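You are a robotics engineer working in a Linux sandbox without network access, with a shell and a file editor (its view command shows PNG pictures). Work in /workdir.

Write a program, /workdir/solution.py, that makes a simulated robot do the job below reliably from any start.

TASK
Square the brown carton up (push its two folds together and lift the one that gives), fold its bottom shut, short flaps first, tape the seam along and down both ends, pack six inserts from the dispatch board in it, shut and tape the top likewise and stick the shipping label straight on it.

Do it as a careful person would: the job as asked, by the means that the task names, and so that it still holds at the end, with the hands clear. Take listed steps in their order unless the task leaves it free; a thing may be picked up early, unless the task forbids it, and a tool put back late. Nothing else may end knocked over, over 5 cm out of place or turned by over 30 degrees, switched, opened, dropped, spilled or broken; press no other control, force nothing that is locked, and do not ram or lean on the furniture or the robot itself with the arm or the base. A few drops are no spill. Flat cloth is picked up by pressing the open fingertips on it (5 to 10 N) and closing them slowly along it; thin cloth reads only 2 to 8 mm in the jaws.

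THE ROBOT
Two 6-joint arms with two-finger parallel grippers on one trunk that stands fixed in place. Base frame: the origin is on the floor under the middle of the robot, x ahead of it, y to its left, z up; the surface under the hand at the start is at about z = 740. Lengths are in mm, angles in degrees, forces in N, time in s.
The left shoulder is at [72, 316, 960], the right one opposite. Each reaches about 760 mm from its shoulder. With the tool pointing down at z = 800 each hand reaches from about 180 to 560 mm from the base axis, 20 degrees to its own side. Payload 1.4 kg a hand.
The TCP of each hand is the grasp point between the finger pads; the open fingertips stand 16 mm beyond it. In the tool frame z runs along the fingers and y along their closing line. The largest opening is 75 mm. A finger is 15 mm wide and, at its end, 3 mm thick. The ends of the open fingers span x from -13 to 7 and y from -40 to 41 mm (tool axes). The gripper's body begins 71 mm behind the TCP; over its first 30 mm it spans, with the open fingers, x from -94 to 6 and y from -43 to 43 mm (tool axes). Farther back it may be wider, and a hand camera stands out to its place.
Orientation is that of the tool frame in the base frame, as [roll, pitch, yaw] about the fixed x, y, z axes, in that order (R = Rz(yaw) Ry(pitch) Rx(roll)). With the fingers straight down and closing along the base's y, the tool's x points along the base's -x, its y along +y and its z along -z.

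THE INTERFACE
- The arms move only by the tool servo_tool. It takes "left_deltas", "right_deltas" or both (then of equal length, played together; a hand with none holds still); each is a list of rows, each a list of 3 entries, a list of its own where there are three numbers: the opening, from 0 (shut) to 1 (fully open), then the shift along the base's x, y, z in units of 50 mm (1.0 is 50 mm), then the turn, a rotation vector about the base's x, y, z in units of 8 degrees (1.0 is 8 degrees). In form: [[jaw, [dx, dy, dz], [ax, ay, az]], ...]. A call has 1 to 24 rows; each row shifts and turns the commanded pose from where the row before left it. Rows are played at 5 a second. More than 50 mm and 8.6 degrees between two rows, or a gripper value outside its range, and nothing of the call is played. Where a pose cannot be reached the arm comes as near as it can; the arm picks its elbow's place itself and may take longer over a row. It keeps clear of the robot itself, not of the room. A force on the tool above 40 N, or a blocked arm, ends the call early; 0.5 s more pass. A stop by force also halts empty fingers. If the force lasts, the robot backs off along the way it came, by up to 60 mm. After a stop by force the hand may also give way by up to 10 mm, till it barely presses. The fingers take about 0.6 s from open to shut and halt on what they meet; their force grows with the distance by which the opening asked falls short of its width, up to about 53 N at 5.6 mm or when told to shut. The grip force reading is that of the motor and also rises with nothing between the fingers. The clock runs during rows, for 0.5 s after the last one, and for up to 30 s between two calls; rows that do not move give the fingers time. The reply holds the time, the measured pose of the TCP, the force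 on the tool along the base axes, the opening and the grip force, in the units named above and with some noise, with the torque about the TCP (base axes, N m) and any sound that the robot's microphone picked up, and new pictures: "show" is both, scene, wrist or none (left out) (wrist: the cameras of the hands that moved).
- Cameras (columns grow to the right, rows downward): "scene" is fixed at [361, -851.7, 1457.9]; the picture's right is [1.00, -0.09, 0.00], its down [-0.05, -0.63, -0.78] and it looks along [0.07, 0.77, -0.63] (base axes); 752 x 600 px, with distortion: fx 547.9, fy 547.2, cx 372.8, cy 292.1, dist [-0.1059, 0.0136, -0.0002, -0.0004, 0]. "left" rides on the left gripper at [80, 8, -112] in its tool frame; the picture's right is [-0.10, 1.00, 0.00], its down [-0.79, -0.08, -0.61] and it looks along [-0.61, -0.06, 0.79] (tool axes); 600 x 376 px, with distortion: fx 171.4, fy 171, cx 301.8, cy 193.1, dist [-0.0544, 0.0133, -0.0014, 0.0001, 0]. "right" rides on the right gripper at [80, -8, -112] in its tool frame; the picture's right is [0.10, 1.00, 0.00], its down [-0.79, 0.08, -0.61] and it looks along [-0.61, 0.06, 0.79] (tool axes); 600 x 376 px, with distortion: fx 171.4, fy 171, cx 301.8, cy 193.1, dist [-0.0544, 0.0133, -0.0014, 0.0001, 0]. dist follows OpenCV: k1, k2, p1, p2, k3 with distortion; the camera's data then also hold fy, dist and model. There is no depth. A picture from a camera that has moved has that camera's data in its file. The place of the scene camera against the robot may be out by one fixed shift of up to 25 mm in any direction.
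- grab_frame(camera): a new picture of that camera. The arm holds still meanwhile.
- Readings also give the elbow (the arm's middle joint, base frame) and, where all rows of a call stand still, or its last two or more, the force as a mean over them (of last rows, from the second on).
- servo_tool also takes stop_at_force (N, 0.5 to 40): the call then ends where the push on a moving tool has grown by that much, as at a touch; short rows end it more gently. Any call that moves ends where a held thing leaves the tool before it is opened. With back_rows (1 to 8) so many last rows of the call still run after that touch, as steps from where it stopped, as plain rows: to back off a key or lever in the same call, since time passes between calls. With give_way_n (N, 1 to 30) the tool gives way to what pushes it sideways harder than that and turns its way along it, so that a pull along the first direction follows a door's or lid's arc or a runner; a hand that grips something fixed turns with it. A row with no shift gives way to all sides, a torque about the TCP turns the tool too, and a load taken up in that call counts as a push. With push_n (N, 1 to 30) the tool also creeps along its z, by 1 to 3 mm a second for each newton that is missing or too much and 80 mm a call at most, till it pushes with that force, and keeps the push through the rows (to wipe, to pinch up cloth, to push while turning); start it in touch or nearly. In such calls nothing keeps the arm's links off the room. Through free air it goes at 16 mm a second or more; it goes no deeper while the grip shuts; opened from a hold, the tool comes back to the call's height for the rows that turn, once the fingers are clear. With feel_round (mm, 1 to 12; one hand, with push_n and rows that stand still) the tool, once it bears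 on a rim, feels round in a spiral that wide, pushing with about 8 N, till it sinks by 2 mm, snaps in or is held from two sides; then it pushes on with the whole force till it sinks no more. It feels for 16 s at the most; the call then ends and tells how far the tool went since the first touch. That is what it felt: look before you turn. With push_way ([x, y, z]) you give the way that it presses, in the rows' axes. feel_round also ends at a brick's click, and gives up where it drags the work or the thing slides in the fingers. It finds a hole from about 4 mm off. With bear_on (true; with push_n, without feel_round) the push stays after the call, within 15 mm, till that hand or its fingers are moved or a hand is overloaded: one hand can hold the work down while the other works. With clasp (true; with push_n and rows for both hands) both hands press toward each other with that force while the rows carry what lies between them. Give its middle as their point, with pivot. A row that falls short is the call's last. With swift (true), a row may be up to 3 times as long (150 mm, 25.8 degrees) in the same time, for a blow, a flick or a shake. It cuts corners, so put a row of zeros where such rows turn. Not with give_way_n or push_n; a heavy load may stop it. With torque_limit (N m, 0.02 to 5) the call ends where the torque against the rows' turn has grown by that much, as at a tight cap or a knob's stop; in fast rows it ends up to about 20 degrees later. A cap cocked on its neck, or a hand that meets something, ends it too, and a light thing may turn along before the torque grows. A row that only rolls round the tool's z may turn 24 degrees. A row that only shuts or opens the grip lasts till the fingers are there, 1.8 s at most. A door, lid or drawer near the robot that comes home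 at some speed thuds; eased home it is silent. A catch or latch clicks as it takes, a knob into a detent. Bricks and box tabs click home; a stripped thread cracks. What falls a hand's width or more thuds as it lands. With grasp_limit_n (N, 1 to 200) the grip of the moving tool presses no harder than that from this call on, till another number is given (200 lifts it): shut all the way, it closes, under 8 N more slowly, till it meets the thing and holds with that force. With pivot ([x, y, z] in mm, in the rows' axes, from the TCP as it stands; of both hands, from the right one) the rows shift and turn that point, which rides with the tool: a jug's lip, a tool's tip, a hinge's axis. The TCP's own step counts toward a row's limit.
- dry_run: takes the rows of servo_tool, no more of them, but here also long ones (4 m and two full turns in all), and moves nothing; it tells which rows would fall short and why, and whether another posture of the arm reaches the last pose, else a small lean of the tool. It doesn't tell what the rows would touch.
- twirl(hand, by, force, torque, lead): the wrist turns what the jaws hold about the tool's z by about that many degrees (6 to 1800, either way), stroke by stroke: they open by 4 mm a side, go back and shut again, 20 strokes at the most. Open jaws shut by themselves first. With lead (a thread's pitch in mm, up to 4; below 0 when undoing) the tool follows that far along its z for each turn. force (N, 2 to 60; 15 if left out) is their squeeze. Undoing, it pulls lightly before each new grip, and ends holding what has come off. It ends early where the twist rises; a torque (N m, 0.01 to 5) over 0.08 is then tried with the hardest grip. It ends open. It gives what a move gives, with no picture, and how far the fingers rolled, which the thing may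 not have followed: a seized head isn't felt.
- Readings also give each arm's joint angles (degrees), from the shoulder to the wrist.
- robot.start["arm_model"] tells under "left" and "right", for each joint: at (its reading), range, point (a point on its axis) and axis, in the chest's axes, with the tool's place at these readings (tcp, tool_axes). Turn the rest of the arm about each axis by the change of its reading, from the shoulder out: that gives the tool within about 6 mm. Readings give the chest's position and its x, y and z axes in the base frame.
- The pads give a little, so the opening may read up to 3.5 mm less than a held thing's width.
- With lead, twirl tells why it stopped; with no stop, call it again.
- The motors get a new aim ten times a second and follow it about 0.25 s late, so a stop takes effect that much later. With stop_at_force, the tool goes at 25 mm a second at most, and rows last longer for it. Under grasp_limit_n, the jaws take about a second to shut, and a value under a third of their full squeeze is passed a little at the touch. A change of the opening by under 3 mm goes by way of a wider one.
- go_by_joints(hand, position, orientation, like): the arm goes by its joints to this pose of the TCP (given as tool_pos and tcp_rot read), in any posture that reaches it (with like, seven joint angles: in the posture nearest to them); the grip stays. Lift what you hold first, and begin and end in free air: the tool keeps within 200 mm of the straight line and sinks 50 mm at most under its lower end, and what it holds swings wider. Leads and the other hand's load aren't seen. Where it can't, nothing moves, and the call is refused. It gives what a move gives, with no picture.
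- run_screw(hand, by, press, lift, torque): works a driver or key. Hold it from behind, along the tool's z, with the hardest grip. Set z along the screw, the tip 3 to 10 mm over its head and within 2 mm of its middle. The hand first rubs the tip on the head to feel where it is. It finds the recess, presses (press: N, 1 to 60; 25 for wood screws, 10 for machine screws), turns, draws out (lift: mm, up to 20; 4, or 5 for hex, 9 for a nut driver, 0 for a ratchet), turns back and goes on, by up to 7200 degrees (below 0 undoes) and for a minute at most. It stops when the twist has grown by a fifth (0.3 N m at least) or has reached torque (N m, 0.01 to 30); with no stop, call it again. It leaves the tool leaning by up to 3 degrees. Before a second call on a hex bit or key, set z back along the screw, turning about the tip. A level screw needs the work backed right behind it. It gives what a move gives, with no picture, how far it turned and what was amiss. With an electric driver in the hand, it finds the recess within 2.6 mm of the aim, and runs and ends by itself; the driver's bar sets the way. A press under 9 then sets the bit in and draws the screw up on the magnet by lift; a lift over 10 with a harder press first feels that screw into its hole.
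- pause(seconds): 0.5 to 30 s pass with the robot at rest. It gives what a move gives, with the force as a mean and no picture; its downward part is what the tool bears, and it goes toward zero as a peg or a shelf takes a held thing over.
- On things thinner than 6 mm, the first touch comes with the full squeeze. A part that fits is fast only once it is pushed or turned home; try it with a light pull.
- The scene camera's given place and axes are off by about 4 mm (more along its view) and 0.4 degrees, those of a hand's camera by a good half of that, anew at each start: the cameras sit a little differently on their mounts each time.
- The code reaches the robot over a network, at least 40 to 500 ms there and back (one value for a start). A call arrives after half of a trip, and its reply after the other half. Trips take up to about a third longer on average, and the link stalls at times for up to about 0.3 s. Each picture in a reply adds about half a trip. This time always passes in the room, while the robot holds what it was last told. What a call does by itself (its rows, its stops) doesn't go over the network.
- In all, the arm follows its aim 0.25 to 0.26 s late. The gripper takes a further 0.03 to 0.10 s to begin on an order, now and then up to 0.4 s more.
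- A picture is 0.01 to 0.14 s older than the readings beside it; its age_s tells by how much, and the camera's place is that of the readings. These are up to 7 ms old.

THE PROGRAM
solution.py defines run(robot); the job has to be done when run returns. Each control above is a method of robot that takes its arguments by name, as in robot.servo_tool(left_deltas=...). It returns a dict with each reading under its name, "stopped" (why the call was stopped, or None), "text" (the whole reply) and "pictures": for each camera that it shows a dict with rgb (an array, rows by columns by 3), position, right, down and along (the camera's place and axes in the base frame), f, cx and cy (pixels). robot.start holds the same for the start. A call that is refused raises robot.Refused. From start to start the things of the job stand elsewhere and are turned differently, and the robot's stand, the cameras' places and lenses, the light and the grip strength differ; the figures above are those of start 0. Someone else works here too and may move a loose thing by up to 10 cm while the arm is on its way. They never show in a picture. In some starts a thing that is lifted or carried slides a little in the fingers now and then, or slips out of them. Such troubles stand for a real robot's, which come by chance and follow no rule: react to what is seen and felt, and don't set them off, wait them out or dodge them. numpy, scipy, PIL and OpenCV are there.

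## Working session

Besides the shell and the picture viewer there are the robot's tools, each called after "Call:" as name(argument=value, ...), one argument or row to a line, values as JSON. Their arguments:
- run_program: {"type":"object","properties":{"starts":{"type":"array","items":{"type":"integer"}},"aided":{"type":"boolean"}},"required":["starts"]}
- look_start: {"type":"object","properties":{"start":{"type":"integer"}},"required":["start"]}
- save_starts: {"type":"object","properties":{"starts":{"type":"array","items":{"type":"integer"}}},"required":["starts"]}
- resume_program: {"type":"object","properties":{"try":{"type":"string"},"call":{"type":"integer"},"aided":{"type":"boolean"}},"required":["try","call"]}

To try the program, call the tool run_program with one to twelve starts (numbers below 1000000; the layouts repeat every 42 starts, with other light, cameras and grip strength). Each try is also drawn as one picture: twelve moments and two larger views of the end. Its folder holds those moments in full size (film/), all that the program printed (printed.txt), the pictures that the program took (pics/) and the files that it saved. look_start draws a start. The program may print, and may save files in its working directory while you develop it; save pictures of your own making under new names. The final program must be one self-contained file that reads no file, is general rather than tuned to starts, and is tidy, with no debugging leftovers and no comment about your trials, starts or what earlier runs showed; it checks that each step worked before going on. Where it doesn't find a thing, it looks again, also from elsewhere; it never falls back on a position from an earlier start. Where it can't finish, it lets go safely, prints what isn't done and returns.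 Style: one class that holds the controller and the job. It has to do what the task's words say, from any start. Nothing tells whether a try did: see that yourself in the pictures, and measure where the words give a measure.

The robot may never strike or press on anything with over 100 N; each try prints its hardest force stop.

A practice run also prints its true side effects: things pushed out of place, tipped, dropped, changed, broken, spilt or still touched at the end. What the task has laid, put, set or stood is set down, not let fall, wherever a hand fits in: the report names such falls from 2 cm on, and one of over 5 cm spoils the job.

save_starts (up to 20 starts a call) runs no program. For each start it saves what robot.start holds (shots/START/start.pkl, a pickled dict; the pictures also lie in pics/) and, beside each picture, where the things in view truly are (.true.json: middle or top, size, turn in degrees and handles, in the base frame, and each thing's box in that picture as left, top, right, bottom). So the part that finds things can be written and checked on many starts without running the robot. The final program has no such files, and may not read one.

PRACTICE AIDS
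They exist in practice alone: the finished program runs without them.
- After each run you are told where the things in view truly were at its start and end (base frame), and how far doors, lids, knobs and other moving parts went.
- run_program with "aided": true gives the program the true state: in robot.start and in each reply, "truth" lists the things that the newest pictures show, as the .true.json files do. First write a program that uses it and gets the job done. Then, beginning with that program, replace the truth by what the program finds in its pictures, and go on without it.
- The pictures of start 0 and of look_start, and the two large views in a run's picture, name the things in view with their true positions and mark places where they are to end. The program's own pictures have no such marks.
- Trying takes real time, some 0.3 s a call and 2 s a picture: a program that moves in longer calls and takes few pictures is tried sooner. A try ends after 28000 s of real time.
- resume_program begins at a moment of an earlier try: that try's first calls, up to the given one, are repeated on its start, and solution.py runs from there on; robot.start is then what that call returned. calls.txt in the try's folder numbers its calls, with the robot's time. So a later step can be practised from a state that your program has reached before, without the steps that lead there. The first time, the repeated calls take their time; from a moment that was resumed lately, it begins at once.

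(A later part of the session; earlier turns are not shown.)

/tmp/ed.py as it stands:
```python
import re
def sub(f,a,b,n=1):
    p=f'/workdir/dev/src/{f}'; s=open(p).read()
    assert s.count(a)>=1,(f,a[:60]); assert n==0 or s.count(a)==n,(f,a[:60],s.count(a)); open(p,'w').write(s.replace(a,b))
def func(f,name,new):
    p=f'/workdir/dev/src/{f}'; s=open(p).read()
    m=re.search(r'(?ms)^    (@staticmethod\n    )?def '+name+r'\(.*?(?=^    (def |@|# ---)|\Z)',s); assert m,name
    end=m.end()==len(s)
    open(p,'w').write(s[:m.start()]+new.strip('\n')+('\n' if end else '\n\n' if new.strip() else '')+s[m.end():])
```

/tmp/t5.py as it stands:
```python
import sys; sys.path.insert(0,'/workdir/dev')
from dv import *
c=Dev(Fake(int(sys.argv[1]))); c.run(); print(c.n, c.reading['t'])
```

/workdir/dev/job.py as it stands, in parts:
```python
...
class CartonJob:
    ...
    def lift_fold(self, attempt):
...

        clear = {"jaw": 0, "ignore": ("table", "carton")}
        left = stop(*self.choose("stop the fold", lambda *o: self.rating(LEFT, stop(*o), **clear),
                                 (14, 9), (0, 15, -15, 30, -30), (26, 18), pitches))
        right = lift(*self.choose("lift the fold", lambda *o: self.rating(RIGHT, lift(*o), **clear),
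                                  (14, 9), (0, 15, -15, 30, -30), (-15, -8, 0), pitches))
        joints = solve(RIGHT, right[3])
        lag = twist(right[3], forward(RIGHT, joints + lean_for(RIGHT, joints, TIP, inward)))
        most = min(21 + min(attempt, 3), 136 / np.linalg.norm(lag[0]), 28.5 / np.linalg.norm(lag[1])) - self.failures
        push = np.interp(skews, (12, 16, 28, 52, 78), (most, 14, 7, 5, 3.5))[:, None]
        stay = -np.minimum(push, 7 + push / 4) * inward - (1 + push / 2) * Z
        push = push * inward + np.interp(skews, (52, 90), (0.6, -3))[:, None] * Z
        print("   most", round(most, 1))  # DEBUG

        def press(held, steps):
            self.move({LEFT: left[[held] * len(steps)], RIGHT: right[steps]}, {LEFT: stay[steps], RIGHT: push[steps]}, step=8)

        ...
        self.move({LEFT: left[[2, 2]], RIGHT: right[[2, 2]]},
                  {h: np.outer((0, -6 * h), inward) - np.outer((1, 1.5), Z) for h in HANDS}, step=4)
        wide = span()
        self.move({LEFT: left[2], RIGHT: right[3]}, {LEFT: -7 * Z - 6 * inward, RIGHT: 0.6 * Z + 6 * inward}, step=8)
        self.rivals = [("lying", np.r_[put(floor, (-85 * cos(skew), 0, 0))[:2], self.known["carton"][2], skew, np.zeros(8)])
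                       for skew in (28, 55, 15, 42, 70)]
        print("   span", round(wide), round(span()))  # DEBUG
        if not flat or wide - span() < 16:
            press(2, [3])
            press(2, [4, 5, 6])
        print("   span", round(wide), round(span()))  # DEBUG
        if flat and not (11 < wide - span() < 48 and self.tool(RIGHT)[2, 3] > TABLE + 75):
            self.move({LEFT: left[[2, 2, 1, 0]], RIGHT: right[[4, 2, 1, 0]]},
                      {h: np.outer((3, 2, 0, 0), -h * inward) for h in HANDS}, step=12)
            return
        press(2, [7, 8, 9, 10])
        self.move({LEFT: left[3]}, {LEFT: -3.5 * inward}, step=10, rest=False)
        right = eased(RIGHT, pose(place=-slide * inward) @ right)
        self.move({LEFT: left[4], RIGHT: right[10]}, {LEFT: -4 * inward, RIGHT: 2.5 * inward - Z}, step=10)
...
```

```bash
cd /workdir && cat dev/src/60_tape.py dev/src/70_pack.py dev/src/80_label.py
```

```text
    # ---------------------------------------------------------------- taping

    @staticmethod
    def gun_on(carton, along, up, slope, across=0):
        """Poses of the gun with its roller at these places of the carton and its handle rising by slope."""
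        gun = carton @ aligned(Y, stack(-cos(slope), 0, -sin(slope)))
        return placed(gun, ROLLER, put(carton, stack(along, across, up)))

    def rolling(self, *arguments):
        return self.gun_on(*arguments) @ inverse(self.held[RIGHT])

    def taping_place(self):
        """Where the carton should stand for the gun to go round it, with some room for error."""
        along, up, slope = np.transpose([(-160, 75, 85), (-155, 10, 92), (-150, 55, 90), (-50, 110, 66), (115, 75, 45),
                                         (150, 10, 40), (160, 110, 50)])
        aside = np.interp(self.known["taping board"][1], (-345, -305), (0, 25))

        def rating(x, y, yaw):
            y = y + 6 * (yaw - 155) + aside
            place = np.c_[x, y, yaw]
            guns = self.gun_on(carton_frame(stack(x + 12 * np.sign(-along), y, yaw, 90), self.posture), along, up, slope)
            balls = put(guns[..., None, :, :], GUN_BALLS[:, :3])
            room = np.min([box_distance(balls, self.things[name][0]) - GUN_BALLS[:, 3] + spare
                           for name, spare in (("robot", 25), ("leaflet", 0))], (0, 2, 3))
            return np.min([self.rating(RIGHT, guns @ self.gun_grasp(10, 180), 0.3, ignore=("carton", "gun")), room / 15,
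                           self.gap(place, 250, 180) / 20, self.on_table(place) / 20 - 5], 0)

        x, y, yaw = self.choose("tape the carton", rating, (430, 415, 445, 400, 460, 475, 490), (-30, -10, -60), (155, 145, 163))
        return np.array([x, y + 6 * (yaw - 155) + aside, yaw])

    def hold_flap(self):
        """The left hand folds the left long flap down and bears on it, to keep the carton in place. Tells how far along."""
        for _ in range(3):
            values = np.tile(self.known["carton"], (4, 1))
            values[:, 6] = np.interp(range(4), (1, 3), (min(values[0, 6], 90), 90))
            carton, flap = carton_frame(values[0], self.posture), carton_parts(values, self.posture)[6][0]
            gun = solve(RIGHT, self.gun_on(carton, np.linspace(-110, 110, 9), ON_TOP, np.linspace(76, 46, 9))
                        @ self.gun_grasp(10, 180))

            def way(along, slope, about):
                tool = carton @ turn(Z, about) @ aligned(stack(0, cos(slope), -sin(slope)), Z)
                return placed(tool, HEEL, put(flap, stack(-along, 2, -7)) + np.outer((45, 0, 0, 0), Z))

            hold = self.choose("hold the flap", lambda *o: np.minimum(
                self.rating(LEFT, way(*o), 0, ignore=("carton",)),
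                self.apart(RIGHT, gun, solve(LEFT, way(*o))[:, 3:]).min(-1) / 11),
                (35, 10, 60, -15), (46, 42, 50), (12, 0, 25, -12))
            poses = way(*hold)
            self.approach({LEFT: poses})
            self.look("carton", (12, 12, 4, 3, 12, 3, 12, 3, 0, 0, 0, 0), (LEFT,), [self.picture(LEFT)])
            if np.linalg.norm(self.known["carton"][:2] - values[0, :2]) < 8 and np.allclose(self.wanted(LEFT), poses[0], atol=1):
                self.move({LEFT: poses[1:]}, {LEFT: np.outer((0, -7, -16), Z)}, step=8)
                self.expect(flaps=np.maximum(self.known["carton"][4:8], (0, 88, 90, 88)))
                return hold[0]
        raise RuntimeError("the carton is not where the hand would hold it")

    def let_flap_go(self):
        self.move({LEFT: [self.wanted(LEFT), shift(z=60) @ self.wanted(LEFT)]})
        self.expect(flaps=np.where(np.arange(4) == 2, max(self.known["carton"][4], 52), self.known["carton"][4:8]))

    def roll(self, carton, press, *places):
        """Rolls the roller along these places, pressing with this force in the carton's axes. Counts the tape's rips."""
        poses, rips = self.rolling(carton, *places), self.rips
        self.move({RIGHT: poses[0]}, step=8, rest=False)
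        self.track({RIGHT: poses}, {RIGHT: np.broadcast_to(carton, poses.shape)}, press, 7, free=press == 0)
        self.move({RIGHT: poses[-1]}, rest=False)
        return self.rips - rips

    def lead(self, carton, *places):
        """Leads the roller through the air."""
        self.move({RIGHT: eased(RIGHT, self.rolling(carton, *np.array(places, float).T), self.point[RIGHT])}, step=15)

    def hover(self, carton, *places):
        """Leads the roller through the air to where it will be set on."""
        self.lead(carton, *places)
        self.settle(RIGHT, within=3.5)
        self.check_gun()

    def seam(self, aside=0):
        """Looks at the held carton, which may slide under the roller. Gives its frame, and where its seam is taped.

        The tape is redder than the card. Where glare pales it, it still hides the seam's dark line.
        """
        view = self.glance(LEFT, "carton", np.r_[30, 30, 8, 2, 25 * (self.known["carton"][4] < 85), np.zeros(7)])
        carton = carton_frame(self.known["carton"], self.posture)
        points = put(carton, stack(np.arange(-108, 109, 8)[:, None], np.r_[-12:13, 45:61], 53))
        colours = np.log(self.sample(view["rgb"], self.pixels(view, points)) + 8.0)
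        redness, contrast = colours[..., 0] - colours[..., 1], np.ptp(colours[:, :25, 0], axis=1)
        red = (np.median(redness[:, :25], 1) > np.median(redness[:, 25:]) + 0.045) & (contrast < 1)
        print("   red", "".join("#" if r else "." for r in red), (10 * contrast).round().astype(int))  # DEBUG
        return carton @ shift(0, aside), red | (red.mean() > 0.5) & (contrast < 0.2)

    def tack(self):
        """Folds the right long flap down with the roller and fixes both flaps with a short piece of tape."""
        for aside in ASIDES:
            carton, taped = self.seam(aside)
            if taped.sum() > 3:
                return self.expect(flaps=np.full(4, 90))
            angles = np.linspace(min(self.known["carton"][4], 70), 90, 4)
            across, up = 88 - 77 * sin(angles) + 14 * cos(angles) - aside * cos(angles), 51 + 77 * cos(angles) + 14 * sin(angles)
            self.travel(RIGHT, self.rolling(carton, -55, up[0] + 25, 66, across[0] + 10))
            self.hover(carton, (-50, up[0] + 8, 70, across[0]))
            self.move({RIGHT: self.rolling(carton, -50, up, 70, across)}, {RIGHT: np.outer((0, -1, -3, -5), Z)},
                      step=8, rest=False)
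            if self.roll(carton, -10 * Z, np.linspace(-50, 30, 5), ON_TOP, 70, np.array([3, 0, 0, 0, 0])) > 2:
                self.expect(flaps=(84, 90, 90, 90))
            self.lead(carton, (40, ON_TOP + 25, 70), (-100, ON_TOP + 25, 75), (-160, ON_TOP + 10, 85))
        raise RuntimeError("the long flaps cannot be tacked down")

    def strip(self, aside, rips):
        """Lays what is missing of a strip up the far wall, along the seam and down the near wall.

        Adds to the rips heard at the two walls. Tells whether the seam is taped all along.
        """
        carton, taped = self.seam(aside)
        self.travel(RIGHT, eased(RIGHT, self.rolling(carton, -160, ON_TOP + 10, 85), self.point[RIGHT]))
        if rips[0] < 2:
            self.hover(carton, (-155, 10, 92), (-ON_WALL - 10, 10, 92))
            rips[0] += self.roll(carton, 6 * X, -ON_WALL, np.array([10, 10, 21, 32]), 92)
            self.lead(carton, (-ON_WALL - 10, 55, 90), (-135, ON_TOP + 12, 82))
            carton = self.seam(aside)[0]
        if not taped.all():
            along = np.r_[-109, np.linspace(-109, 110, 9)]
            self.hover(carton, (-130, ON_TOP + 12, 82), (along[0], ON_TOP + 8, 76))
            self.roll(carton, -9 * Z, along, ON_TOP, 61 - along * 15 / 110)
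        self.lead(carton, (115, ON_TOP + 12, 45), (ON_WALL + 15, ON_TOP + 5, 42))
        if rips[1] < 2:
            carton = self.seam(aside)[0]
            self.hover(carton, (ON_WALL + 10, ON_TOP, 42), (ON_WALL + 10, 34, 40))
            rips[1] += self.roll(carton, -6 * X, ON_WALL, np.array([34, 34, 22, 10]), 40)
            self.lead(carton, (ON_WALL + 15, 20, 42))
        self.lead(carton, (ON_WALL + 25, 90, 48))
        print("   rips", rips)  # DEBUG
        return self.seam()[1].all()

    def tape(self):
        """Tacks the long flaps down and tapes the seam and both ends, going over what is missing again."""
        if self.failures:
            self.look("carton", np.r_[30, 30, 10, 3, 45, 3, 45, 3, np.zeros(4)], HANDS[:1 if self.load[RIGHT] else 2])
            if not self.stands_at(self.taping_place(), 30):
                self.rest_gun()
                self.bring(self.taping_place(), 22)
        if not self.load[RIGHT]:
            self.shift_gun(self.gun_rest())
            self.take_gun(180)
        self.hold_flap()
        self.tack()
        rips = np.zeros(2)
        for attempt, aside in enumerate(ASIDES):
            if self.strip(aside, rips) and rips.min() >= 2 - (attempt > 1):
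                self.let_flap_go()
                self.park(LEFT)
                return self.rest_gun()
        raise RuntimeError("the tape does not stick all along the seam")

    # ---------------------------------------------------------------- turning over and packing

    def stand_up(self):
        for _ in range(4):
            self.look_at_carton()
            if self.posture != "lying":
                return
            self.tumble("on flaps", self.free_place(410, -40, 90), np.zeros(8))
        raise RuntimeError("the carton does not stand")

    def turn_over(self):
        """Two quarter turns bring the carton from its open flaps onto its taped bottom."""
        for _ in range(5):
            self.look_at_carton(flaps=np.full(4, 8))
            place = self.free_place(430, -20, 180)
            if self.posture == "on flaps":
                self.tumble("on end", place, np.r_[np.zeros(4), np.full(4, 90)])
            elif self.posture == "on end":
                self.bring(place, 60)
                self.tumble("upright", self.free_place(400, 10, 180), self.known["carton"][4:])
            else:
                return
        raise RuntimeError("the carton does not turn over")

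    @staticmethod
    def insert_grasp(end, lean, offset):
        return turn(Z, 90 + end) @ shift(offset, 0, 26) @ turn(Y, 180 - lean)

    def lowering(self, along, across, end, lean, offset, roll):
        """Poses of the hand that lead an insert down between the standing flaps to a place on the floor."""
        height = np.array([200, 160, 125, 90, 55, 22, 5])
        place = shift(along - 12 * np.sign(along) * (height > 30), across * np.where(height > 80, 0.6, 1), height - 46)
        return eased(LEFT, carton_frame(self.known["carton"], self.posture) @ place @ turn(X, roll * np.sign(across))
                     @ turn(Z, 90 - end) @ self.insert_grasp(end, lean, offset))

    def take_insert(self, along, across):
        """Takes the farthest of the inserts that are handy for this place on the carton's floor."""
        def rating(name):
            def rate(end, lean, offset, roll):
                taking = eased(LEFT, shift(z=np.array([40, 0])) @ level(self.known[name], self.footing(name))
                               @ self.insert_grasp(end, lean, offset), np.zeros(3))
                return np.minimum(self.rating(LEFT, self.lowering(along, across, end, lean, offset, roll), 0.64, 2, ("table",)),
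                                  self.rating(LEFT, taking, 0.9, 2, (name, "table", "dispatch board")) + 0.1)
            return self.best(rate, (0, 180), *(((30, 37, 23), (-12, 0)) if along else ((8, 0, 16, 25, 33), (12, 22, 0))), (6, 0))

        found = {name: rating(name) for name in INSERTS if name not in self.packed}
        name = max(found, key=lambda name: min(found[name][0], 0.4) + np.hypot(*self.known[name][:2] - (60, 300)) / 2000)
        worth, self.insert_hold = found[name]
        print("   choose pack", along, across, name, self.insert_hold, round(worth, 2))  # DEBUG
        if worth < -0.3:
            raise RuntimeError("there is no reach or room to pack an insert")
        frame, grasp = level(self.known[name], self.footing(name)), self.insert_grasp(*self.insert_hold[:3])
        if self.pick(LEFT, name, frame[2, 3], inverse(frame) @ eased(LEFT, frame @ grasp, np.zeros(3)), 0.92, (42, 52)):
            self.carry(LEFT, inverse(grasp), INSERT_WEIGHT, 17 * Z, INSERT_BALLS, np.zeros(3))
            self.move({LEFT: eased(LEFT, shift(z=70) @ self.wanted(LEFT))}, step=18)

    def lay_insert(self, along, across):
        """Sets the held insert down on the carton's floor, a little further along if something is in its way."""
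        self.approach({LEFT: self.lowering(along, across, *self.insert_hold)})
        self.look("carton", (12, 12, 4, 2, 6, 6, 6, 6, 0, 0, 0, 0), (RIGHT,), [self.picture(LEFT)])
        for nudge in (0, 7, -7, 13, -13):
            poses = self.lowering(along + nudge, across, *self.insert_hold)
            self.move({LEFT: poses[4 * bool(nudge):5]}, step=16)
            self.settle(LEFT, within=2)
            self.move({LEFT: poses[5]}, step=8)
            if self.error(LEFT)[2] > -7:
                break
        self.move({LEFT: poses[6]}, step=8)
        self.release(LEFT, 0.78)
        self.packed.append(self.taken[LEFT])
        self.move({LEFT: poses[::-1]}, step=20)

    def pack(self):
        """Fills the end that is farther from the left hand, turns the carton, and fills the other end and the middle."""
        self.look_at_carton(flaps=np.full(4, 8))
        places = list(itertools.product((-85, -85, 0), (-32, 30)))
        for _ in range(22):
            count = len(self.packed)
            if count == len(places):
                return
            if self.load[LEFT]:
                self.lay_insert(*places[count])
            elif count == 2 and self.known["carton"][2] > 135:
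                self.drag(self.free_place(405, -5, 270))
                self.look_at_carton(flaps=np.full(4, 8))
            else:
                self.bring(self.free_place(*((400, 10, 180) if count < 2 else (405, -5, 90))), 35)
                self.take_insert(*places[count])
        raise RuntimeError("the inserts cannot be taken")

    # ---------------------------------------------------------------- labelling

    @staticmethod
    def label_grasp(pitch, yaw, along, up):
        """Fingers that shut across the label, bend it down by pitch and point askew by yaw, with their end at this place."""
        return placed(turn(X, -pitch) @ turn(Z, yaw) @ aligned(Y, -X), TIP, stack(0, along, up))

    def label_place(self, side):
        return carton_frame(self.known["carton"], self.posture) @ shift(0, 40 * side, 53) @ turn(Z, -90)

    def whiteness(self, view):
        """How pale the label's place on the feeder is in a picture, from 0 to 1."""
        points = put(level(self.known["label"], LABEL_TOP), stack(np.arange(-30, 31, 5)[:, None], np.arange(-20, 51, 5), 0))
        return np.percentile(self.sample(view["rgb"], self.pixels(view, points)).min(-1), 60) / 255

    def laying(self, yaw, side, first, last):
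        """Poses of the hand that lays the label down, free end first, and then leaves it."""
        share = np.array([0, 0, 0.2, 0.4, 0.6, 0.8, 1, 1, 1])
        chord = first + 12 - (5 + first) * share
        back, up = np.array([[0, 0, 0, 0, 0, 0, 0, 35, 45], [35, 0, 0, 0, 0, 0, 0, 25, 70]])
        return self.label_place(side) @ self.label_grasp(
            first + (last - first) * share, yaw, 57 - 98 * cos(chord) - back, 98 * sin(chord) + up)

    def take_label(self):
        """Pinches the end of the label that stands out of the feeder and peels it off."""
        def taking(yaw, pitch):
            return level(self.known["label"], LABEL_TOP) @ self.label_grasp(
                pitch, yaw, -41 - np.array([45, 26, 0, 25, 35]), np.array([42, 18, 0, 18, 90]))

        self.look_at_carton(skew=2, flaps=np.zeros(4), place=15)
        self.bring(self.free_place(455, -30, 122), 36)
        for lift in (0, 4, -4, 0):
            yaw, pitch, *rest = self.choose("take and lay the label", lambda yaw, pitch, *o: np.minimum(
                self.rating(RIGHT, taking(yaw, pitch), 0.4, 4, ("label",)),
                self.rating(RIGHT, self.laying(yaw, *o), 0.1, 8, ("label",))),
                (-42, -32, -52, -20), (38, 32, 45), (1, -1), (40, 32, 47), (45, 52, 38))
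            before = taking(yaw, pitch)
            self.approach({RIGHT: before[:3]}, {RIGHT: 0.55})
            view = self.picture(RIGHT)
            self.look("label", (10, 10, 4), (RIGHT,), [view])
            poses, pale = shift(z=lift) @ taking(yaw, pitch), self.whiteness(view)
            if np.linalg.norm(twist(before[0], poses[0])[0][:2]) > 12 or not self.jaw[RIGHT]:
                continue
            self.move({RIGHT: poses[1]}, step=10)
            self.settle(RIGHT, within=1.5)
            self.move({RIGHT: poses[2]}, step=8)
            self.grip(RIGHT, 0)
            self.move({RIGHT: poses[3:]}, step=8)
            if self.whiteness(self.picture(RIGHT)) < 0.7 * pale:
                del self.things["label"]
                self.label_hold = yaw, *rest
                sheet = put(inverse(self.label_grasp(0, yaw, -41, 0)), [(x, y, -y / 5 - 8) for x in (-20, 20) for y in (0, 40)])
                self.load[RIGHT] = 0, TIP, np.column_stack([sheet, np.full(4, 25)])
                return
        raise RuntimeError("the label does not come off its feeder")

    def stick_label(self):
        """Lays the label on a long flap. The left hand pins it while the right lets go, and presses it on all along."""
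        def pressing(slope, about):
            place = self.label_place(self.label_hold[1])
            along = np.r_[20, np.repeat([20, 36, 51, 5, -10, -24, -38, -51], 3)]
            tool = place @ turn(Z, about) @ aligned(stack(0, -cos(slope), -sin(slope)), Y)
            return eased(LEFT, placed(tool, TOE, put(place, stack(0, along, np.r_[45, np.tile([12, 0, 12], 8)]))), TOE)

        if self.load[RIGHT]:
            self.approach({RIGHT: self.laying(*self.label_hold)})
            self.look("carton", np.r_[10, 10, 4, np.zeros(9)], (LEFT,), [self.picture(RIGHT)])
            self.move({RIGHT: self.laying(*self.label_hold)[:7]}, step=7)
            self.load[RIGHT] = 0, TIP, np.zeros((0, 4))
        left = pressing(*self.choose("press the label", lambda *o: np.minimum(
            self.rating(LEFT, pressing(*o), 0, 8, ("carton",)),
            self.apart(RIGHT, self.goal[RIGHT], solve(LEFT, pressing(*o))[:, :3]).min(-1) / 20),
            (75, 65, 85), (0, 20, -20, 40, -40)))
        self.travel(LEFT, left[0], 0)
        self.settle(LEFT)
        for row in range(2, len(left), 3):
            self.move({LEFT: left[[row - 1, row, row]]}, {LEFT: np.outer((0, 0, -7), Z)}, step=12)
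            if self.load[RIGHT]:
                self.load[RIGHT] = None
                self.grip(RIGHT, 0.2)
                self.move({RIGHT: self.laying(*self.label_hold)[7:]}, step=8)
                self.park(RIGHT)
            self.move({LEFT: left[row:row + 2]}, step=12, rest=False)
        self.move({LEFT: left[0]})

    def check_label(self):
        views = [self.face(hand, balance(self.things["carton"]), 330) for hand in HANDS]
        self.look("carton", np.r_[15, 15, 5, np.zeros(9)], views=views)
        carton, top = self.known["carton"], self.label_place(0)[2, 3]
        values, found = self.fit(block(114, 76, top, top + 1), views, carton[:3], (60, 60, 20))
        print("   label", put(inverse(level(carton)), np.r_[values[:2], 0]), values[2] - carton[2], round(found, 2))  # DEBUG
        if found < SURE or abs(values[2] - carton[2]) > 8:
            raise RuntimeError("the label is not seen to lie straight on the carton")
```

```bash
cd /workdir && cat dev/src/30_cam.py dev/src/40_fit.py
```

```text
    # ---------------------------------------------------------------- cameras

    def picture(self, hand):
        """A picture, with what is needed to place its camera."""
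        view = dict(self.call("grab_frame", camera=NAME[hand])["pictures"][NAME[hand]])
        camera = pose(place=view["position"]) @ aligned(view["along"], view["right"])
        joints = self.joints(hand, camera @ inverse(nominal_mount(hand)))
        view.update(hand=hand, joints=joints - self.offset[hand],
                    pose=forward(hand, joints) @ self.mount[hand])
        own = np.column_stack(self.balls(hand, joints, self.opening(hand) / 75, laden=False))
        other = np.column_stack(self.balls(-hand, self.joints(-hand), self.opening(-hand) / 75))
        slide = np.array([(-4, y, -66, 15) for y in np.linspace(-1, 1, 7) * (22 + 0.45 * self.opening(hand))])
        slide[:, :3] = put(forward(hand, joints), slide[:, :3])
        own = np.vstack([slide, own[np.linalg.norm(own[:, :3] - view["pose"][:3, 3], axis=1) > 72]])
        view["clear"] = self.unhidden(view, np.vstack([own + [0, 0, 0, 2], other + [0, 0, 0, 5]]))
        return view

    @staticmethod
    def pixels(view, points):
        """Where points show in a picture; far outside it for those behind or beside the camera."""
        world = inverse(view["pose"]).astype(np.float32)
        x, y, depth = world[:3, :3] @ points.reshape(-1, 3).T.astype(np.float32) + world[:3, 3:]
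        depth = np.maximum(depth, 1e-3)
        x, y = (x / depth).clip(-5, 5), (y / depth).clip(-5, 5)
        k1, k2, p1, p2, k3, fx, fy, cx, cy = map(float, [*view["dist"], *(view[k] for k in ("f", "fy", "cx", "cy"))])
        r2 = np.minimum(x * x + y * y, 6)
        gain = 1 + r2 * (k1 + r2 * (k2 + r2 * k3)) + 2 * (p1 * y + p2 * x)
        return np.stack([fx * (x * gain + p2 * r2) + cx, fy * (y * gain + p1 * r2) + cy],
                        -1).reshape(points.shape[:-1] + (2,))

    @staticmethod
    def sample(image, pixels):
        flat = pixels.reshape(-1, pixels.shape[-2], 2).astype(np.float32)
        out = cv2.remap(image, flat, None, cv2.INTER_LINEAR)
        return out.reshape(pixels.shape[:-1] + image.shape[2:])

    def unhidden(self, view, balls):
        """Mask of the picture that these balls leave free."""
        mask = np.ones(view["rgb"].shape[:2], np.uint8)
        ring = stack(cos(np.arange(0, 360, 30)), sin(np.arange(0, 360, 30)), 0)
        for centre, radius in zip(balls[:, :3], balls[:, 3]):
            sight = centre - view["pose"][:3, 3]
            rim = centre + 1.1 * radius * rotate(aligned(sight, (0.3, 0.5, 0.8)), ring)
            rim = rim[unit(rim - view["pose"][:3, 3]) @ view["pose"][:3, 2] > 0.2]
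            if len(rim) > 2:
                cv2.fillConvexPoly(mask, cv2.convexHull(self.pixels(view, rim).astype(np.int32)), 0)
        return mask

    @staticmethod
    def grid(height, pitch):
        """Points of a level map of the bench, ahead at the top and the left at the left."""
        return stack(np.arange(860, 140, -pitch)[:, None], np.arange(760, -760, -pitch), height)

    def from_above(self, view, points):
        """The picture laid onto a map's points, and how well it shows each."""
        pixels = self.pixels(view, points)
        sight = points - view["pose"][:3, 3]
        steep = -unit(sight)[..., 2]
        worth = self.sample(view["clear"], pixels) * (steep > 0.4) * steep ** 3
        return self.sample(view["rgb"], pixels), worth * 300 / max(sight[0, 0, 2] * -1, 200)

    def viewpoints(self, hand, target, distances, slopes, bearings=(0, 360), count=1500):
        """Joint angles with a free arm and the target in the camera's open view."""
        slope, bearing, roll, distance, off = self.random.uniform(
            *np.transpose([slopes, bearings, (0, 360), distances, (8, 22)]), (count, 5)).T
        back = stack(cos(slope) * cos(bearing), cos(slope) * sin(bearing), sin(slope))
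        tools = aligned(-back, stack(cos(roll), sin(roll), 0)) @ turn(Y, off)
        joints = solve(hand, placed(tools, self.mount[hand][:3, 3], target + distance[:, None] * back))
        joints = joints[self.slack(hand, joints) > 6]
        return joints[self.clearance(hand, joints) > 30]

    def park(self, hand):
        self.travel(hand, forward(hand, np.array([-35.0, -15, 115, 45, 90, 0])))

    # ---------------------------------------------------------------- calibration

    def tour(self):
        """Pictures of the bench from many postures of both arms."""
        self.things["unknown"] = [box(pose(), (180, -900, TABLE), (900, 900, 835)),
                                  box(pose(), (630, -900, TABLE), (900, 900, 1150))]
        views = []
        for hand in sorted(HANDS, key=lambda h: h * self.tool(h)[1, 3]):
            self.park(hand)
        for hand in HANDS:
            chosen = [self.goal[hand]]
            for side, lowest in 3 * [(370, 55), (0, 65), (330, 45), (-230, 38)]:
                options = self.viewpoints(hand, np.array([460, side * hand, 760]), (250, 420),
                                          (lowest, 90), count=3000)
                options = options[self.slack(hand, options) > 10]
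                novelty = np.linalg.norm((options[:, None] - chosen) * [1.3, 1, 1, 1.3, 1.2, 0.7], axis=-1)
                chosen.append(options[novelty.min(1).argmax()])
            for joints in sorted(chosen[1:], key=lambda q: q[5] + 0.4 * q[0]):
                self.travel(hand, forward(hand, joints), jaw=0)
                views.append(self.picture(hand))
            self.park(hand)
        return views

    def features(self, view):
        """Marks in a picture: their places on the map, looks, rays and whether they are print."""
        points = self.grid(775, 1.6)
        image, worth = self.from_above(view, points)
        grey = cv2.cvtColor(image, cv2.COLOR_RGB2GRAY)
        sift = cv2.SIFT_create(contrastThreshold=0.02, edgeThreshold=6)
        found = sift.detect(grey, cv2.erode((worth > 0).astype(np.uint8), np.ones((11, 11))))
        marks = {(k.pt, k.size): cv2.KeyPoint(*k.pt, k.size, 0, octave=k.octave)
                 for k in found if k.size < 16}
        if len(marks) < 3:
            return None
        marks, looks = sift.compute(grey, list(marks.values()))
        at = np.array([k.pt for k in marks])
        places = points[0, 0] - 1.6 * stack(at[:, 1], at[:, 0], 0)
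        pale = cv2.dilate(image.min(-1), np.ones((9, 9)))
        return (places, np.sqrt(looks / looks.sum(1, keepdims=True)),
                unit(put(inverse(view["pose"]), places)), self.sample(pale, at) > 0.7 * pale.max())

    def matches(self, views):
        """Marks seen in two pictures: the pictures' numbers, both rays, and whether they are print."""
        marks, out = [self.features(view) for view in views], []
        for (i, a), (j, b) in itertools.combinations(enumerate(marks), 2):
            if a and b:
                unlike = 1 - a[1] @ b[1].T
                unlike[np.linalg.norm(a[0][:, None] - b[0], axis=-1) > 90] = 2
                mate, (first, second) = unlike.argmin(1), np.partition(unlike, 1).T[:2]
                k = np.flatnonzero((unlike.argmin(0)[mate] == np.arange(len(mate)))
                                   & (first < 0.7 * second) & (first < 0.1))
                k = self.random.permutation(k)[:60]
                out.append((np.full(len(k), i), np.full(len(k), j), a[2][k], b[2][mate[k]], a[3][k]))
        return [np.concatenate(part) for part in zip(*out)]

    def calibrate(self, views):
        """Finds the joints' zero errors and the cameras' mounts that make the pictures agree.

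        Each picture may also turn a little by itself, for the play in the joints.
        """
        first, second, rays_a, rays_b, printed = self.matches(views)
        doubt = np.r_[np.tile([1.5, 0.5, 0.5, 3, 3, 3, 1.2, 1.2, 1.2, 0.2, 0.2, 0.2], 2),
                      np.full(3 * len(views), 0.2)]
        hands = np.array([view["hand"] for view in views])
        joints = np.array([view["joints"] for view in views])

        def unpack(values):
            values = values * doubt
            arms = {h: (v[:6], nominal_mount(h) @ shift(*v[6:9]) @ turn(v[9:]))
                    for h, v in zip(HANDS, values[:24].reshape(2, 12))}
            cameras = turn(values[24:].reshape(-1, 3))
            for hand, (offset, mount) in arms.items():
                own = hands == hand
                cameras[own] = forward(hand, joints[own] + offset) @ mount @ cameras[own]
            return arms, cameras

        def misses(values):
            """By how many pixels two rays miss, the height where they meet, and pixels per mm of it."""
            cameras = unpack(values)[1]
            a, b = rotate(cameras[first], rays_a), rotate(cameras[second], rays_b)
            base, normal = cameras[second, :3, 3] - cameras[first, :3, 3], np.cross(a, b)
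            spans = np.hypot(*(np.linalg.norm(np.cross(base, ray), axis=1) for ray in (a, b)))
            reach = dot(np.cross(base, b), normal) / dot(normal, normal)
            return (171 * dot(base, normal) / spans, cameras[first, 2, 3] + reach * a[:, 2],
                    0.2 * np.linalg.norm(normal, axis=1))

        values = np.zeros(len(doubt))
        for scale in (14, 10, 7, 5, 3.5, 2.5, 2, 1.5, 1.2, 1, 0.8, 0.7, 0.7):
            across, height, gain = misses(values)
            known = np.where(height > LABEL_TOP - 20.5, LABEL_TOP, BOARD_TOP + INSERT_HEIGHT)
            flat = printed & (abs(height - known) < 5 * scale + 4) & (scale < 3)
            trials = [misses(values + 1e-3 * e) for e in np.eye(len(values))]
            miss = np.r_[across, (height - known) * gain]
            slopes = np.array([np.r_[t[0] - across, (t[1] - height) * gain] for t in trials]) / 1e-3
            weight = np.r_[abs(height - 820) < 110 + 10 * scale, flat] / (1 + (miss / scale) ** 2) ** 2
            weight /= 3 * min(scale, 2) ** 2
            values -= np.linalg.solve(slopes * weight @ slopes.T + np.eye(len(values)),
                                      slopes @ (weight * miss) + values)
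        pairs = (hands[first] + hands[second])[abs(across) < 1]
        if min((pairs == kind).sum() for kind in (-2, 0, 2)) < 40:
            raise RuntimeError("the pictures do not agree")
        arms, cameras = unpack(values)
        for hand, (offset, mount) in arms.items():
            self.goal[hand] = self.goal[hand] + offset - self.offset[hand]
            self.offset[hand], self.mount[hand] = offset, mount
        for view, camera in zip(views, cameras):
            view["pose"] = camera

    # ---------------------------------------------------------------- finding things

    def edges(self, view, blur):
        """The picture's edges as vectors of twice their direction, spread over so many pixels; and its mask."""
        if "edges" not in view:
            image = np.log(cv2.GaussianBlur(view["rgb"].astype(np.float32), (0, 0), 0.8) + 15)
            image = np.dstack([image.mean(-1), 1.5 * (image[..., 0] - image[..., 2])])
            slope = (cv2.Scharr(image, -1, 1, 0) + 1j * cv2.Scharr(image, -1, 0, 1)) / 32
            doubled = (slope ** 2).sum(-1)
            power, across = abs(doubled), np.angle(doubled) / 2
            at, step = stack(*np.indices(power.shape)[::-1]), stack(np.cos(across), np.sin(across))
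            ridge = power >= np.maximum(self.sample(power, at + step), self.sample(power, at - step))
            doubled *= -1.0 * ridge * view["clear"] / (power + 0.025 ** 2)
            view["edges"] = stack(doubled.real, doubled.imag).astype(np.float32)
        spread = cv2.GaussianBlur(view["edges"], (0, 0), blur) * (2.5 * blur)
        spread /= np.maximum(1, np.hypot(spread[..., :1], spread[..., 1:]))
        return np.dstack([spread, view["clear"]])

    def rate(self, shape, rows, views, maps, hiding, most=None):
        """For rows of values, the share of a shape's edges that the pictures show there.

        What the shape hides of itself is judged from the first row.
        """
        parts = shape(rows)
        first = [(frame[0], half) for frame, half in parts]
        wires = [outline(half) for _, half in parts]
        points = np.vstack([put(frame, wire[0]) for (frame, _), wire in zip(first, wires)])
        owner = np.repeat(range(len(parts)), [wire.shape[1] for wire in wires])
        wires = np.concatenate(wires, 1).astype(np.float32)
        frames = np.stack([frame[:, :3] for frame, _ in parts], 1).astype(np.float32)
        scores, total = np.zeros(len(rows)), np.full(len(rows), 10.0)
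        for view, edges in zip(views, maps):
            seen = np.flatnonzero(~hidden(points, view["pose"][:3, 3], [*first, *hiding]))
            seen = np.sort(self.random.permutation(seen)[:most])
            for chunk in np.array_split(np.arange(len(rows)), 1 + len(rows) // 500) if len(seen) else ():
                start, end = self.pixels(view, np.concatenate(
                    [wires[:, None, seen[owner[seen] == i]] @ np.swapaxes(frames[chunk, i, :, :3], 1, 2)
                     + frames[chunk, None, i, :, 3] for i in np.unique(owner[seen])], 2))
                (x, y), (a, b, clear) = np.moveaxis(end - start, -1, 0), np.moveaxis(self.sample(edges, start), -1, 0)
                scores[chunk] += ((a * (x * x - y * y) + b * 2 * x * y) / (x * x + y * y + 0.02)).clip(0).sum(1)
                total[chunk] += (0.2 + 0.8 * clear).sum(1)
        return scores / total

    def fit(self, shape, views, guess, spread, hiding=()):
        """The values, within their spread from the guess, that lay a shape best onto the edges; and how well.

        Rival candidates are improved by random steps, in ever sharper pictures, while the worst drop out.
        """
        guess, spread = np.array(guess, float), np.array(spread, float)
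        corners = np.stack([put(frame, sign * half) for sign in (1, -1) for frame, half
                            in shape(guess + np.eye(len(guess) + 1, len(guess), -1))], 1)
        grain = np.minimum(1.5 / np.linalg.norm(corners[1:] - corners[0], axis=-1).max(1).clip(0.01), spread) + 1e-9
        count = int(np.clip(2 * np.prod(np.maximum(spread / (4 * grain), 1)), 300, 30000))
        rows = np.vstack([guess, guess + spread * self.random.uniform(-1, 1, (count, len(guess)))])
        rivals = min(32, 4 + count // 300)
        for blur in (6, 4, 2.6, 1.7, 1.2):
            maps = [self.edges(view, blur) for view in views]
            for _ in range(3):
                scores = self.rate(shape, rows, views, maps, hiding, 70 if rivals > 8 else 200)
                rows = rows[np.argsort(0.006 * (((rows - guess) / (spread + 1e-9)) ** 2).sum(1) - scores)]
                elite = []
                while len(elite) < rivals and len(rows):
                    near = (abs(rows - rows[0]) < 2 * blur * grain).all(1)
                    elite.append(np.resize(rows[near], (6, len(guess))))
                    rows = rows[~near]
                parents = np.repeat(np.vstack(elite), max(6, 36 // len(elite)), 0)
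                noise = self.random.normal(0, 0.5 * blur * grain, parents.shape)
                noise *= self.random.random(noise.shape) < 3 / np.count_nonzero(spread)
                rows = np.vstack([*elite, parents + noise]).clip(guess - spread, guess + spread)
            rivals = rivals // 2 + 1 if blur > 2 else 1
        best = elite[0].mean(0)
        return best, self.rate(shape, best[None], views, maps, hiding)[0]

    def showing(self, views, place, radius, count):
        """The pictures that show the surroundings of a place best."""
        ring = stack(place[0] + radius * cos(np.arange(0, 360, 30)), place[1] + radius * sin(np.arange(0, 360, 30)), 770)

        def worth(view):
            sight = view["pose"][:3, 3] - ring
            return np.mean(self.sample(view["clear"], self.pixels(view, ring)) * sight[:, 2] / dot(sight, sight))

        return sorted(views, key=worth)[-count:]

    def shape(self, name, posture=None):
        if name in INSERTS:
            low = self.footing(name)
            return block(48, 72, low, low + INSERT_HEIGHT)
        return SHAPES.get(name, lambda values: carton_parts(values, posture or self.posture))

    def footing(self, insert):
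        """The height of what an insert lies on."""
        place = np.r_[self.known.get(insert, self.known["dispatch board"])[:2], TABLE + 4]
        return BOARD_TOP if box_distance(place, self.things["dispatch board"][0]) < 5 else TABLE

    def note(self, name, values):
        """Takes these values as the thing's state."""
        self.known[name] = np.array(values, float)
        self.things[name] = self.shape(name)(self.known[name])
        if name == "label":
            self.things["feeder"] = [box(level(values), (-64, -40, TABLE), (64, 90, LABEL_TOP))]

    def survey(self, views):
        """Finds everything on the bench."""
        def find(name, guess, spread):
            guess, spread = np.array(guess, float), np.array(spread, float)
            rough = self.fit(self.shape(name), self.showing(views, guess, 1.2 * spread[:2].max(), 10), guess, spread)[0]
            spread[:3] = np.minimum(spread[:3], (10, 10, 3))
            values, found = self.fit(self.shape(name), self.showing(views, rough, 80, 8), rough, spread)
            print("   found", name, values[:4], round(found, 2))  # DEBUG
            if found < (0.15 if name == "table edge" else 0.3):
                raise RuntimeError(f"the {name} is not to be seen")
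            self.note(name, values)
            return values

        find("table edge", (280, 0, 0), (140, 0, 10))
        find("leaflet", (720, 0, 0), (150, 200, 12))
        find("carton", np.r_[450, -50, 90, FLAT, np.zeros(8)], np.r_[170, 170, 90, np.zeros(9)])
        board = find("taping board", (450, -420, -90), (170, 170, 25))
        find("gun", board + [0, 60, 90], (110, 110, 30))
        find("label", board + [45, -60, 0], (110, 110, 20))
        board = find("dispatch board", (450, 350, 0), (170, 200, 90))
        for name, place in zip(INSERTS, itertools.product((-41, 41), (-102, 0, 102), (0,))):
            find(name, np.r_[put(level(board), place)[:2], board[2]], (30, 40, 25))
        del self.things["unknown"]

    def face(self, hand, target, distance, anew=False):
        """Brings a hand's camera to a view of the target from its own side: the nearest, or any."""
        for slopes, bearings, spread in (((38, 62), (25, 85), 30), ((30, 90), (10, 120), 70)):
            options = self.viewpoints(hand, target, distance + np.array([-spread, spread]), slopes,
                                      sorted(180 - hand * np.array(bearings)), 2500)
            if len(options):
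                away = np.linalg.norm(options - self.goal[hand], axis=1) * (not anew)
                self.travel(hand, forward(hand, options[away.argmin()]), jaw=0)
                return self.picture(hand)
        raise RuntimeError(f"the {NAME[hand]} hand finds no place to look from")

    def others(self, name):
        return [part for other, parts in self.things.items() if other not in (name, "table") for part in parts]

    def glance(self, hand, name, spread):
        """Finds a thing in one picture from where the hand is, and returns that picture."""
        view = self.picture(hand)
        values, found = self.fit(self.shape(name), [view], self.known[name], spread, self.others(name))
        print("   glance", name, values, round(found, 2))  # DEBUG
        if found < 0.55 * SURE:
            raise RuntimeError(f"the {name} has gone from its place")
        self.note(name, values)
        return view

    def search(self, name, posture, guess, spread, views):
        """Fits a thing all round a guess, but not where things that look the same lie."""
        shape, hiding = self.shape(name, posture), self.others(name)
        twins = [(*put(frame, (0, y, 0)), 36) for other, ((frame, _), *_) in self.things.items()
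                 if name in INSERTS and other in INSERTS and other != name for y in (-16, 16)]
        masked = [{**{key: part for key, part in view.items() if key != "edges"},
                   "clear": view["clear"] & self.unhidden(view, np.reshape(twins, (-1, 4)))} for view in views]
        wide = np.r_[120, 120, 90 if name in INSERTS else 35, np.minimum(spread[3:], 1)]
        values, found = self.fit(shape, views, self.fit(shape, masked, guess, wide, hiding)[0], spread, hiding)
        print("   look wide", name, posture, values, round(found, 2))  # DEBUG
        return values, found, posture

    def look(self, name, spread, hands=HANDS, views=()):
        """Finds a thing near where it is expected; else all round there, in other postures and from other places."""
        guess, spread, views = self.known[name], np.array(spread, float), list(views)
        target, rivals = balance(self.things[name]), self.rivals if name == "carton" else []
        for attempt in range(3):
            if attempt or not views:
                views += [self.face(hand, target, 350 if name == "carton" else 260, attempt) for hand in hands]
            fits = [(*self.fit(self.shape(name), views, guess, spread, self.others(name)), self.posture)]
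            print("   look", name, fits[0][0], round(fits[0][1], 2))  # DEBUG
            near = (abs(fits[0][0] - guess) < 0.6 * spread)[:3].all()
            for number, (posture, values) in enumerate([(self.posture, guess), *rivals]):
                if max(fit[1] for fit in fits) > SURE * (0.8 if number == 1 else 0.9 if near else 1):
                    break
                fits.append(self.search(name, posture, values, spread, views))
            values, found, posture = max(fits, key=lambda fit: fit[1])
            if found > SURE * (0.85 - 0.07 * attempt):
                self.posture = posture
                rivals.clear()
                self.note(name, values)
                return values
        raise RuntimeError(f"the {name} is not to be seen")
```

```bash
cd /workdir && python3 - <<'E'
import sys; sys.path.insert(0,'/tmp')
from ed import *
sub('50_square.py','''            press(2, [3])
            press(2, [4, 5, 6])
''','''            press(2, [3, 3, 3, 4, 5, 6])
''')
sub('50_square.py','136 / np.linalg.norm(lag[0]), 28.5 / np.linalg.norm(lag[1])) - self.failures','132 / np.linalg.norm(lag[0]), 28 / np.linalg.norm(lag[1])) - self.failures')
E
bash dev/whole && python3 dev/names.py dev/job.py | grep -v local; timeout 200 python3 /tmp/t5.py 5 2>&1 | tail -3
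```

```text
unused globals ['run']
undefined attrs set()
unused methods ['__init__', 'run'] unused attrs set()
Done: stick it on
Done: confirm the label
601 787.8
```

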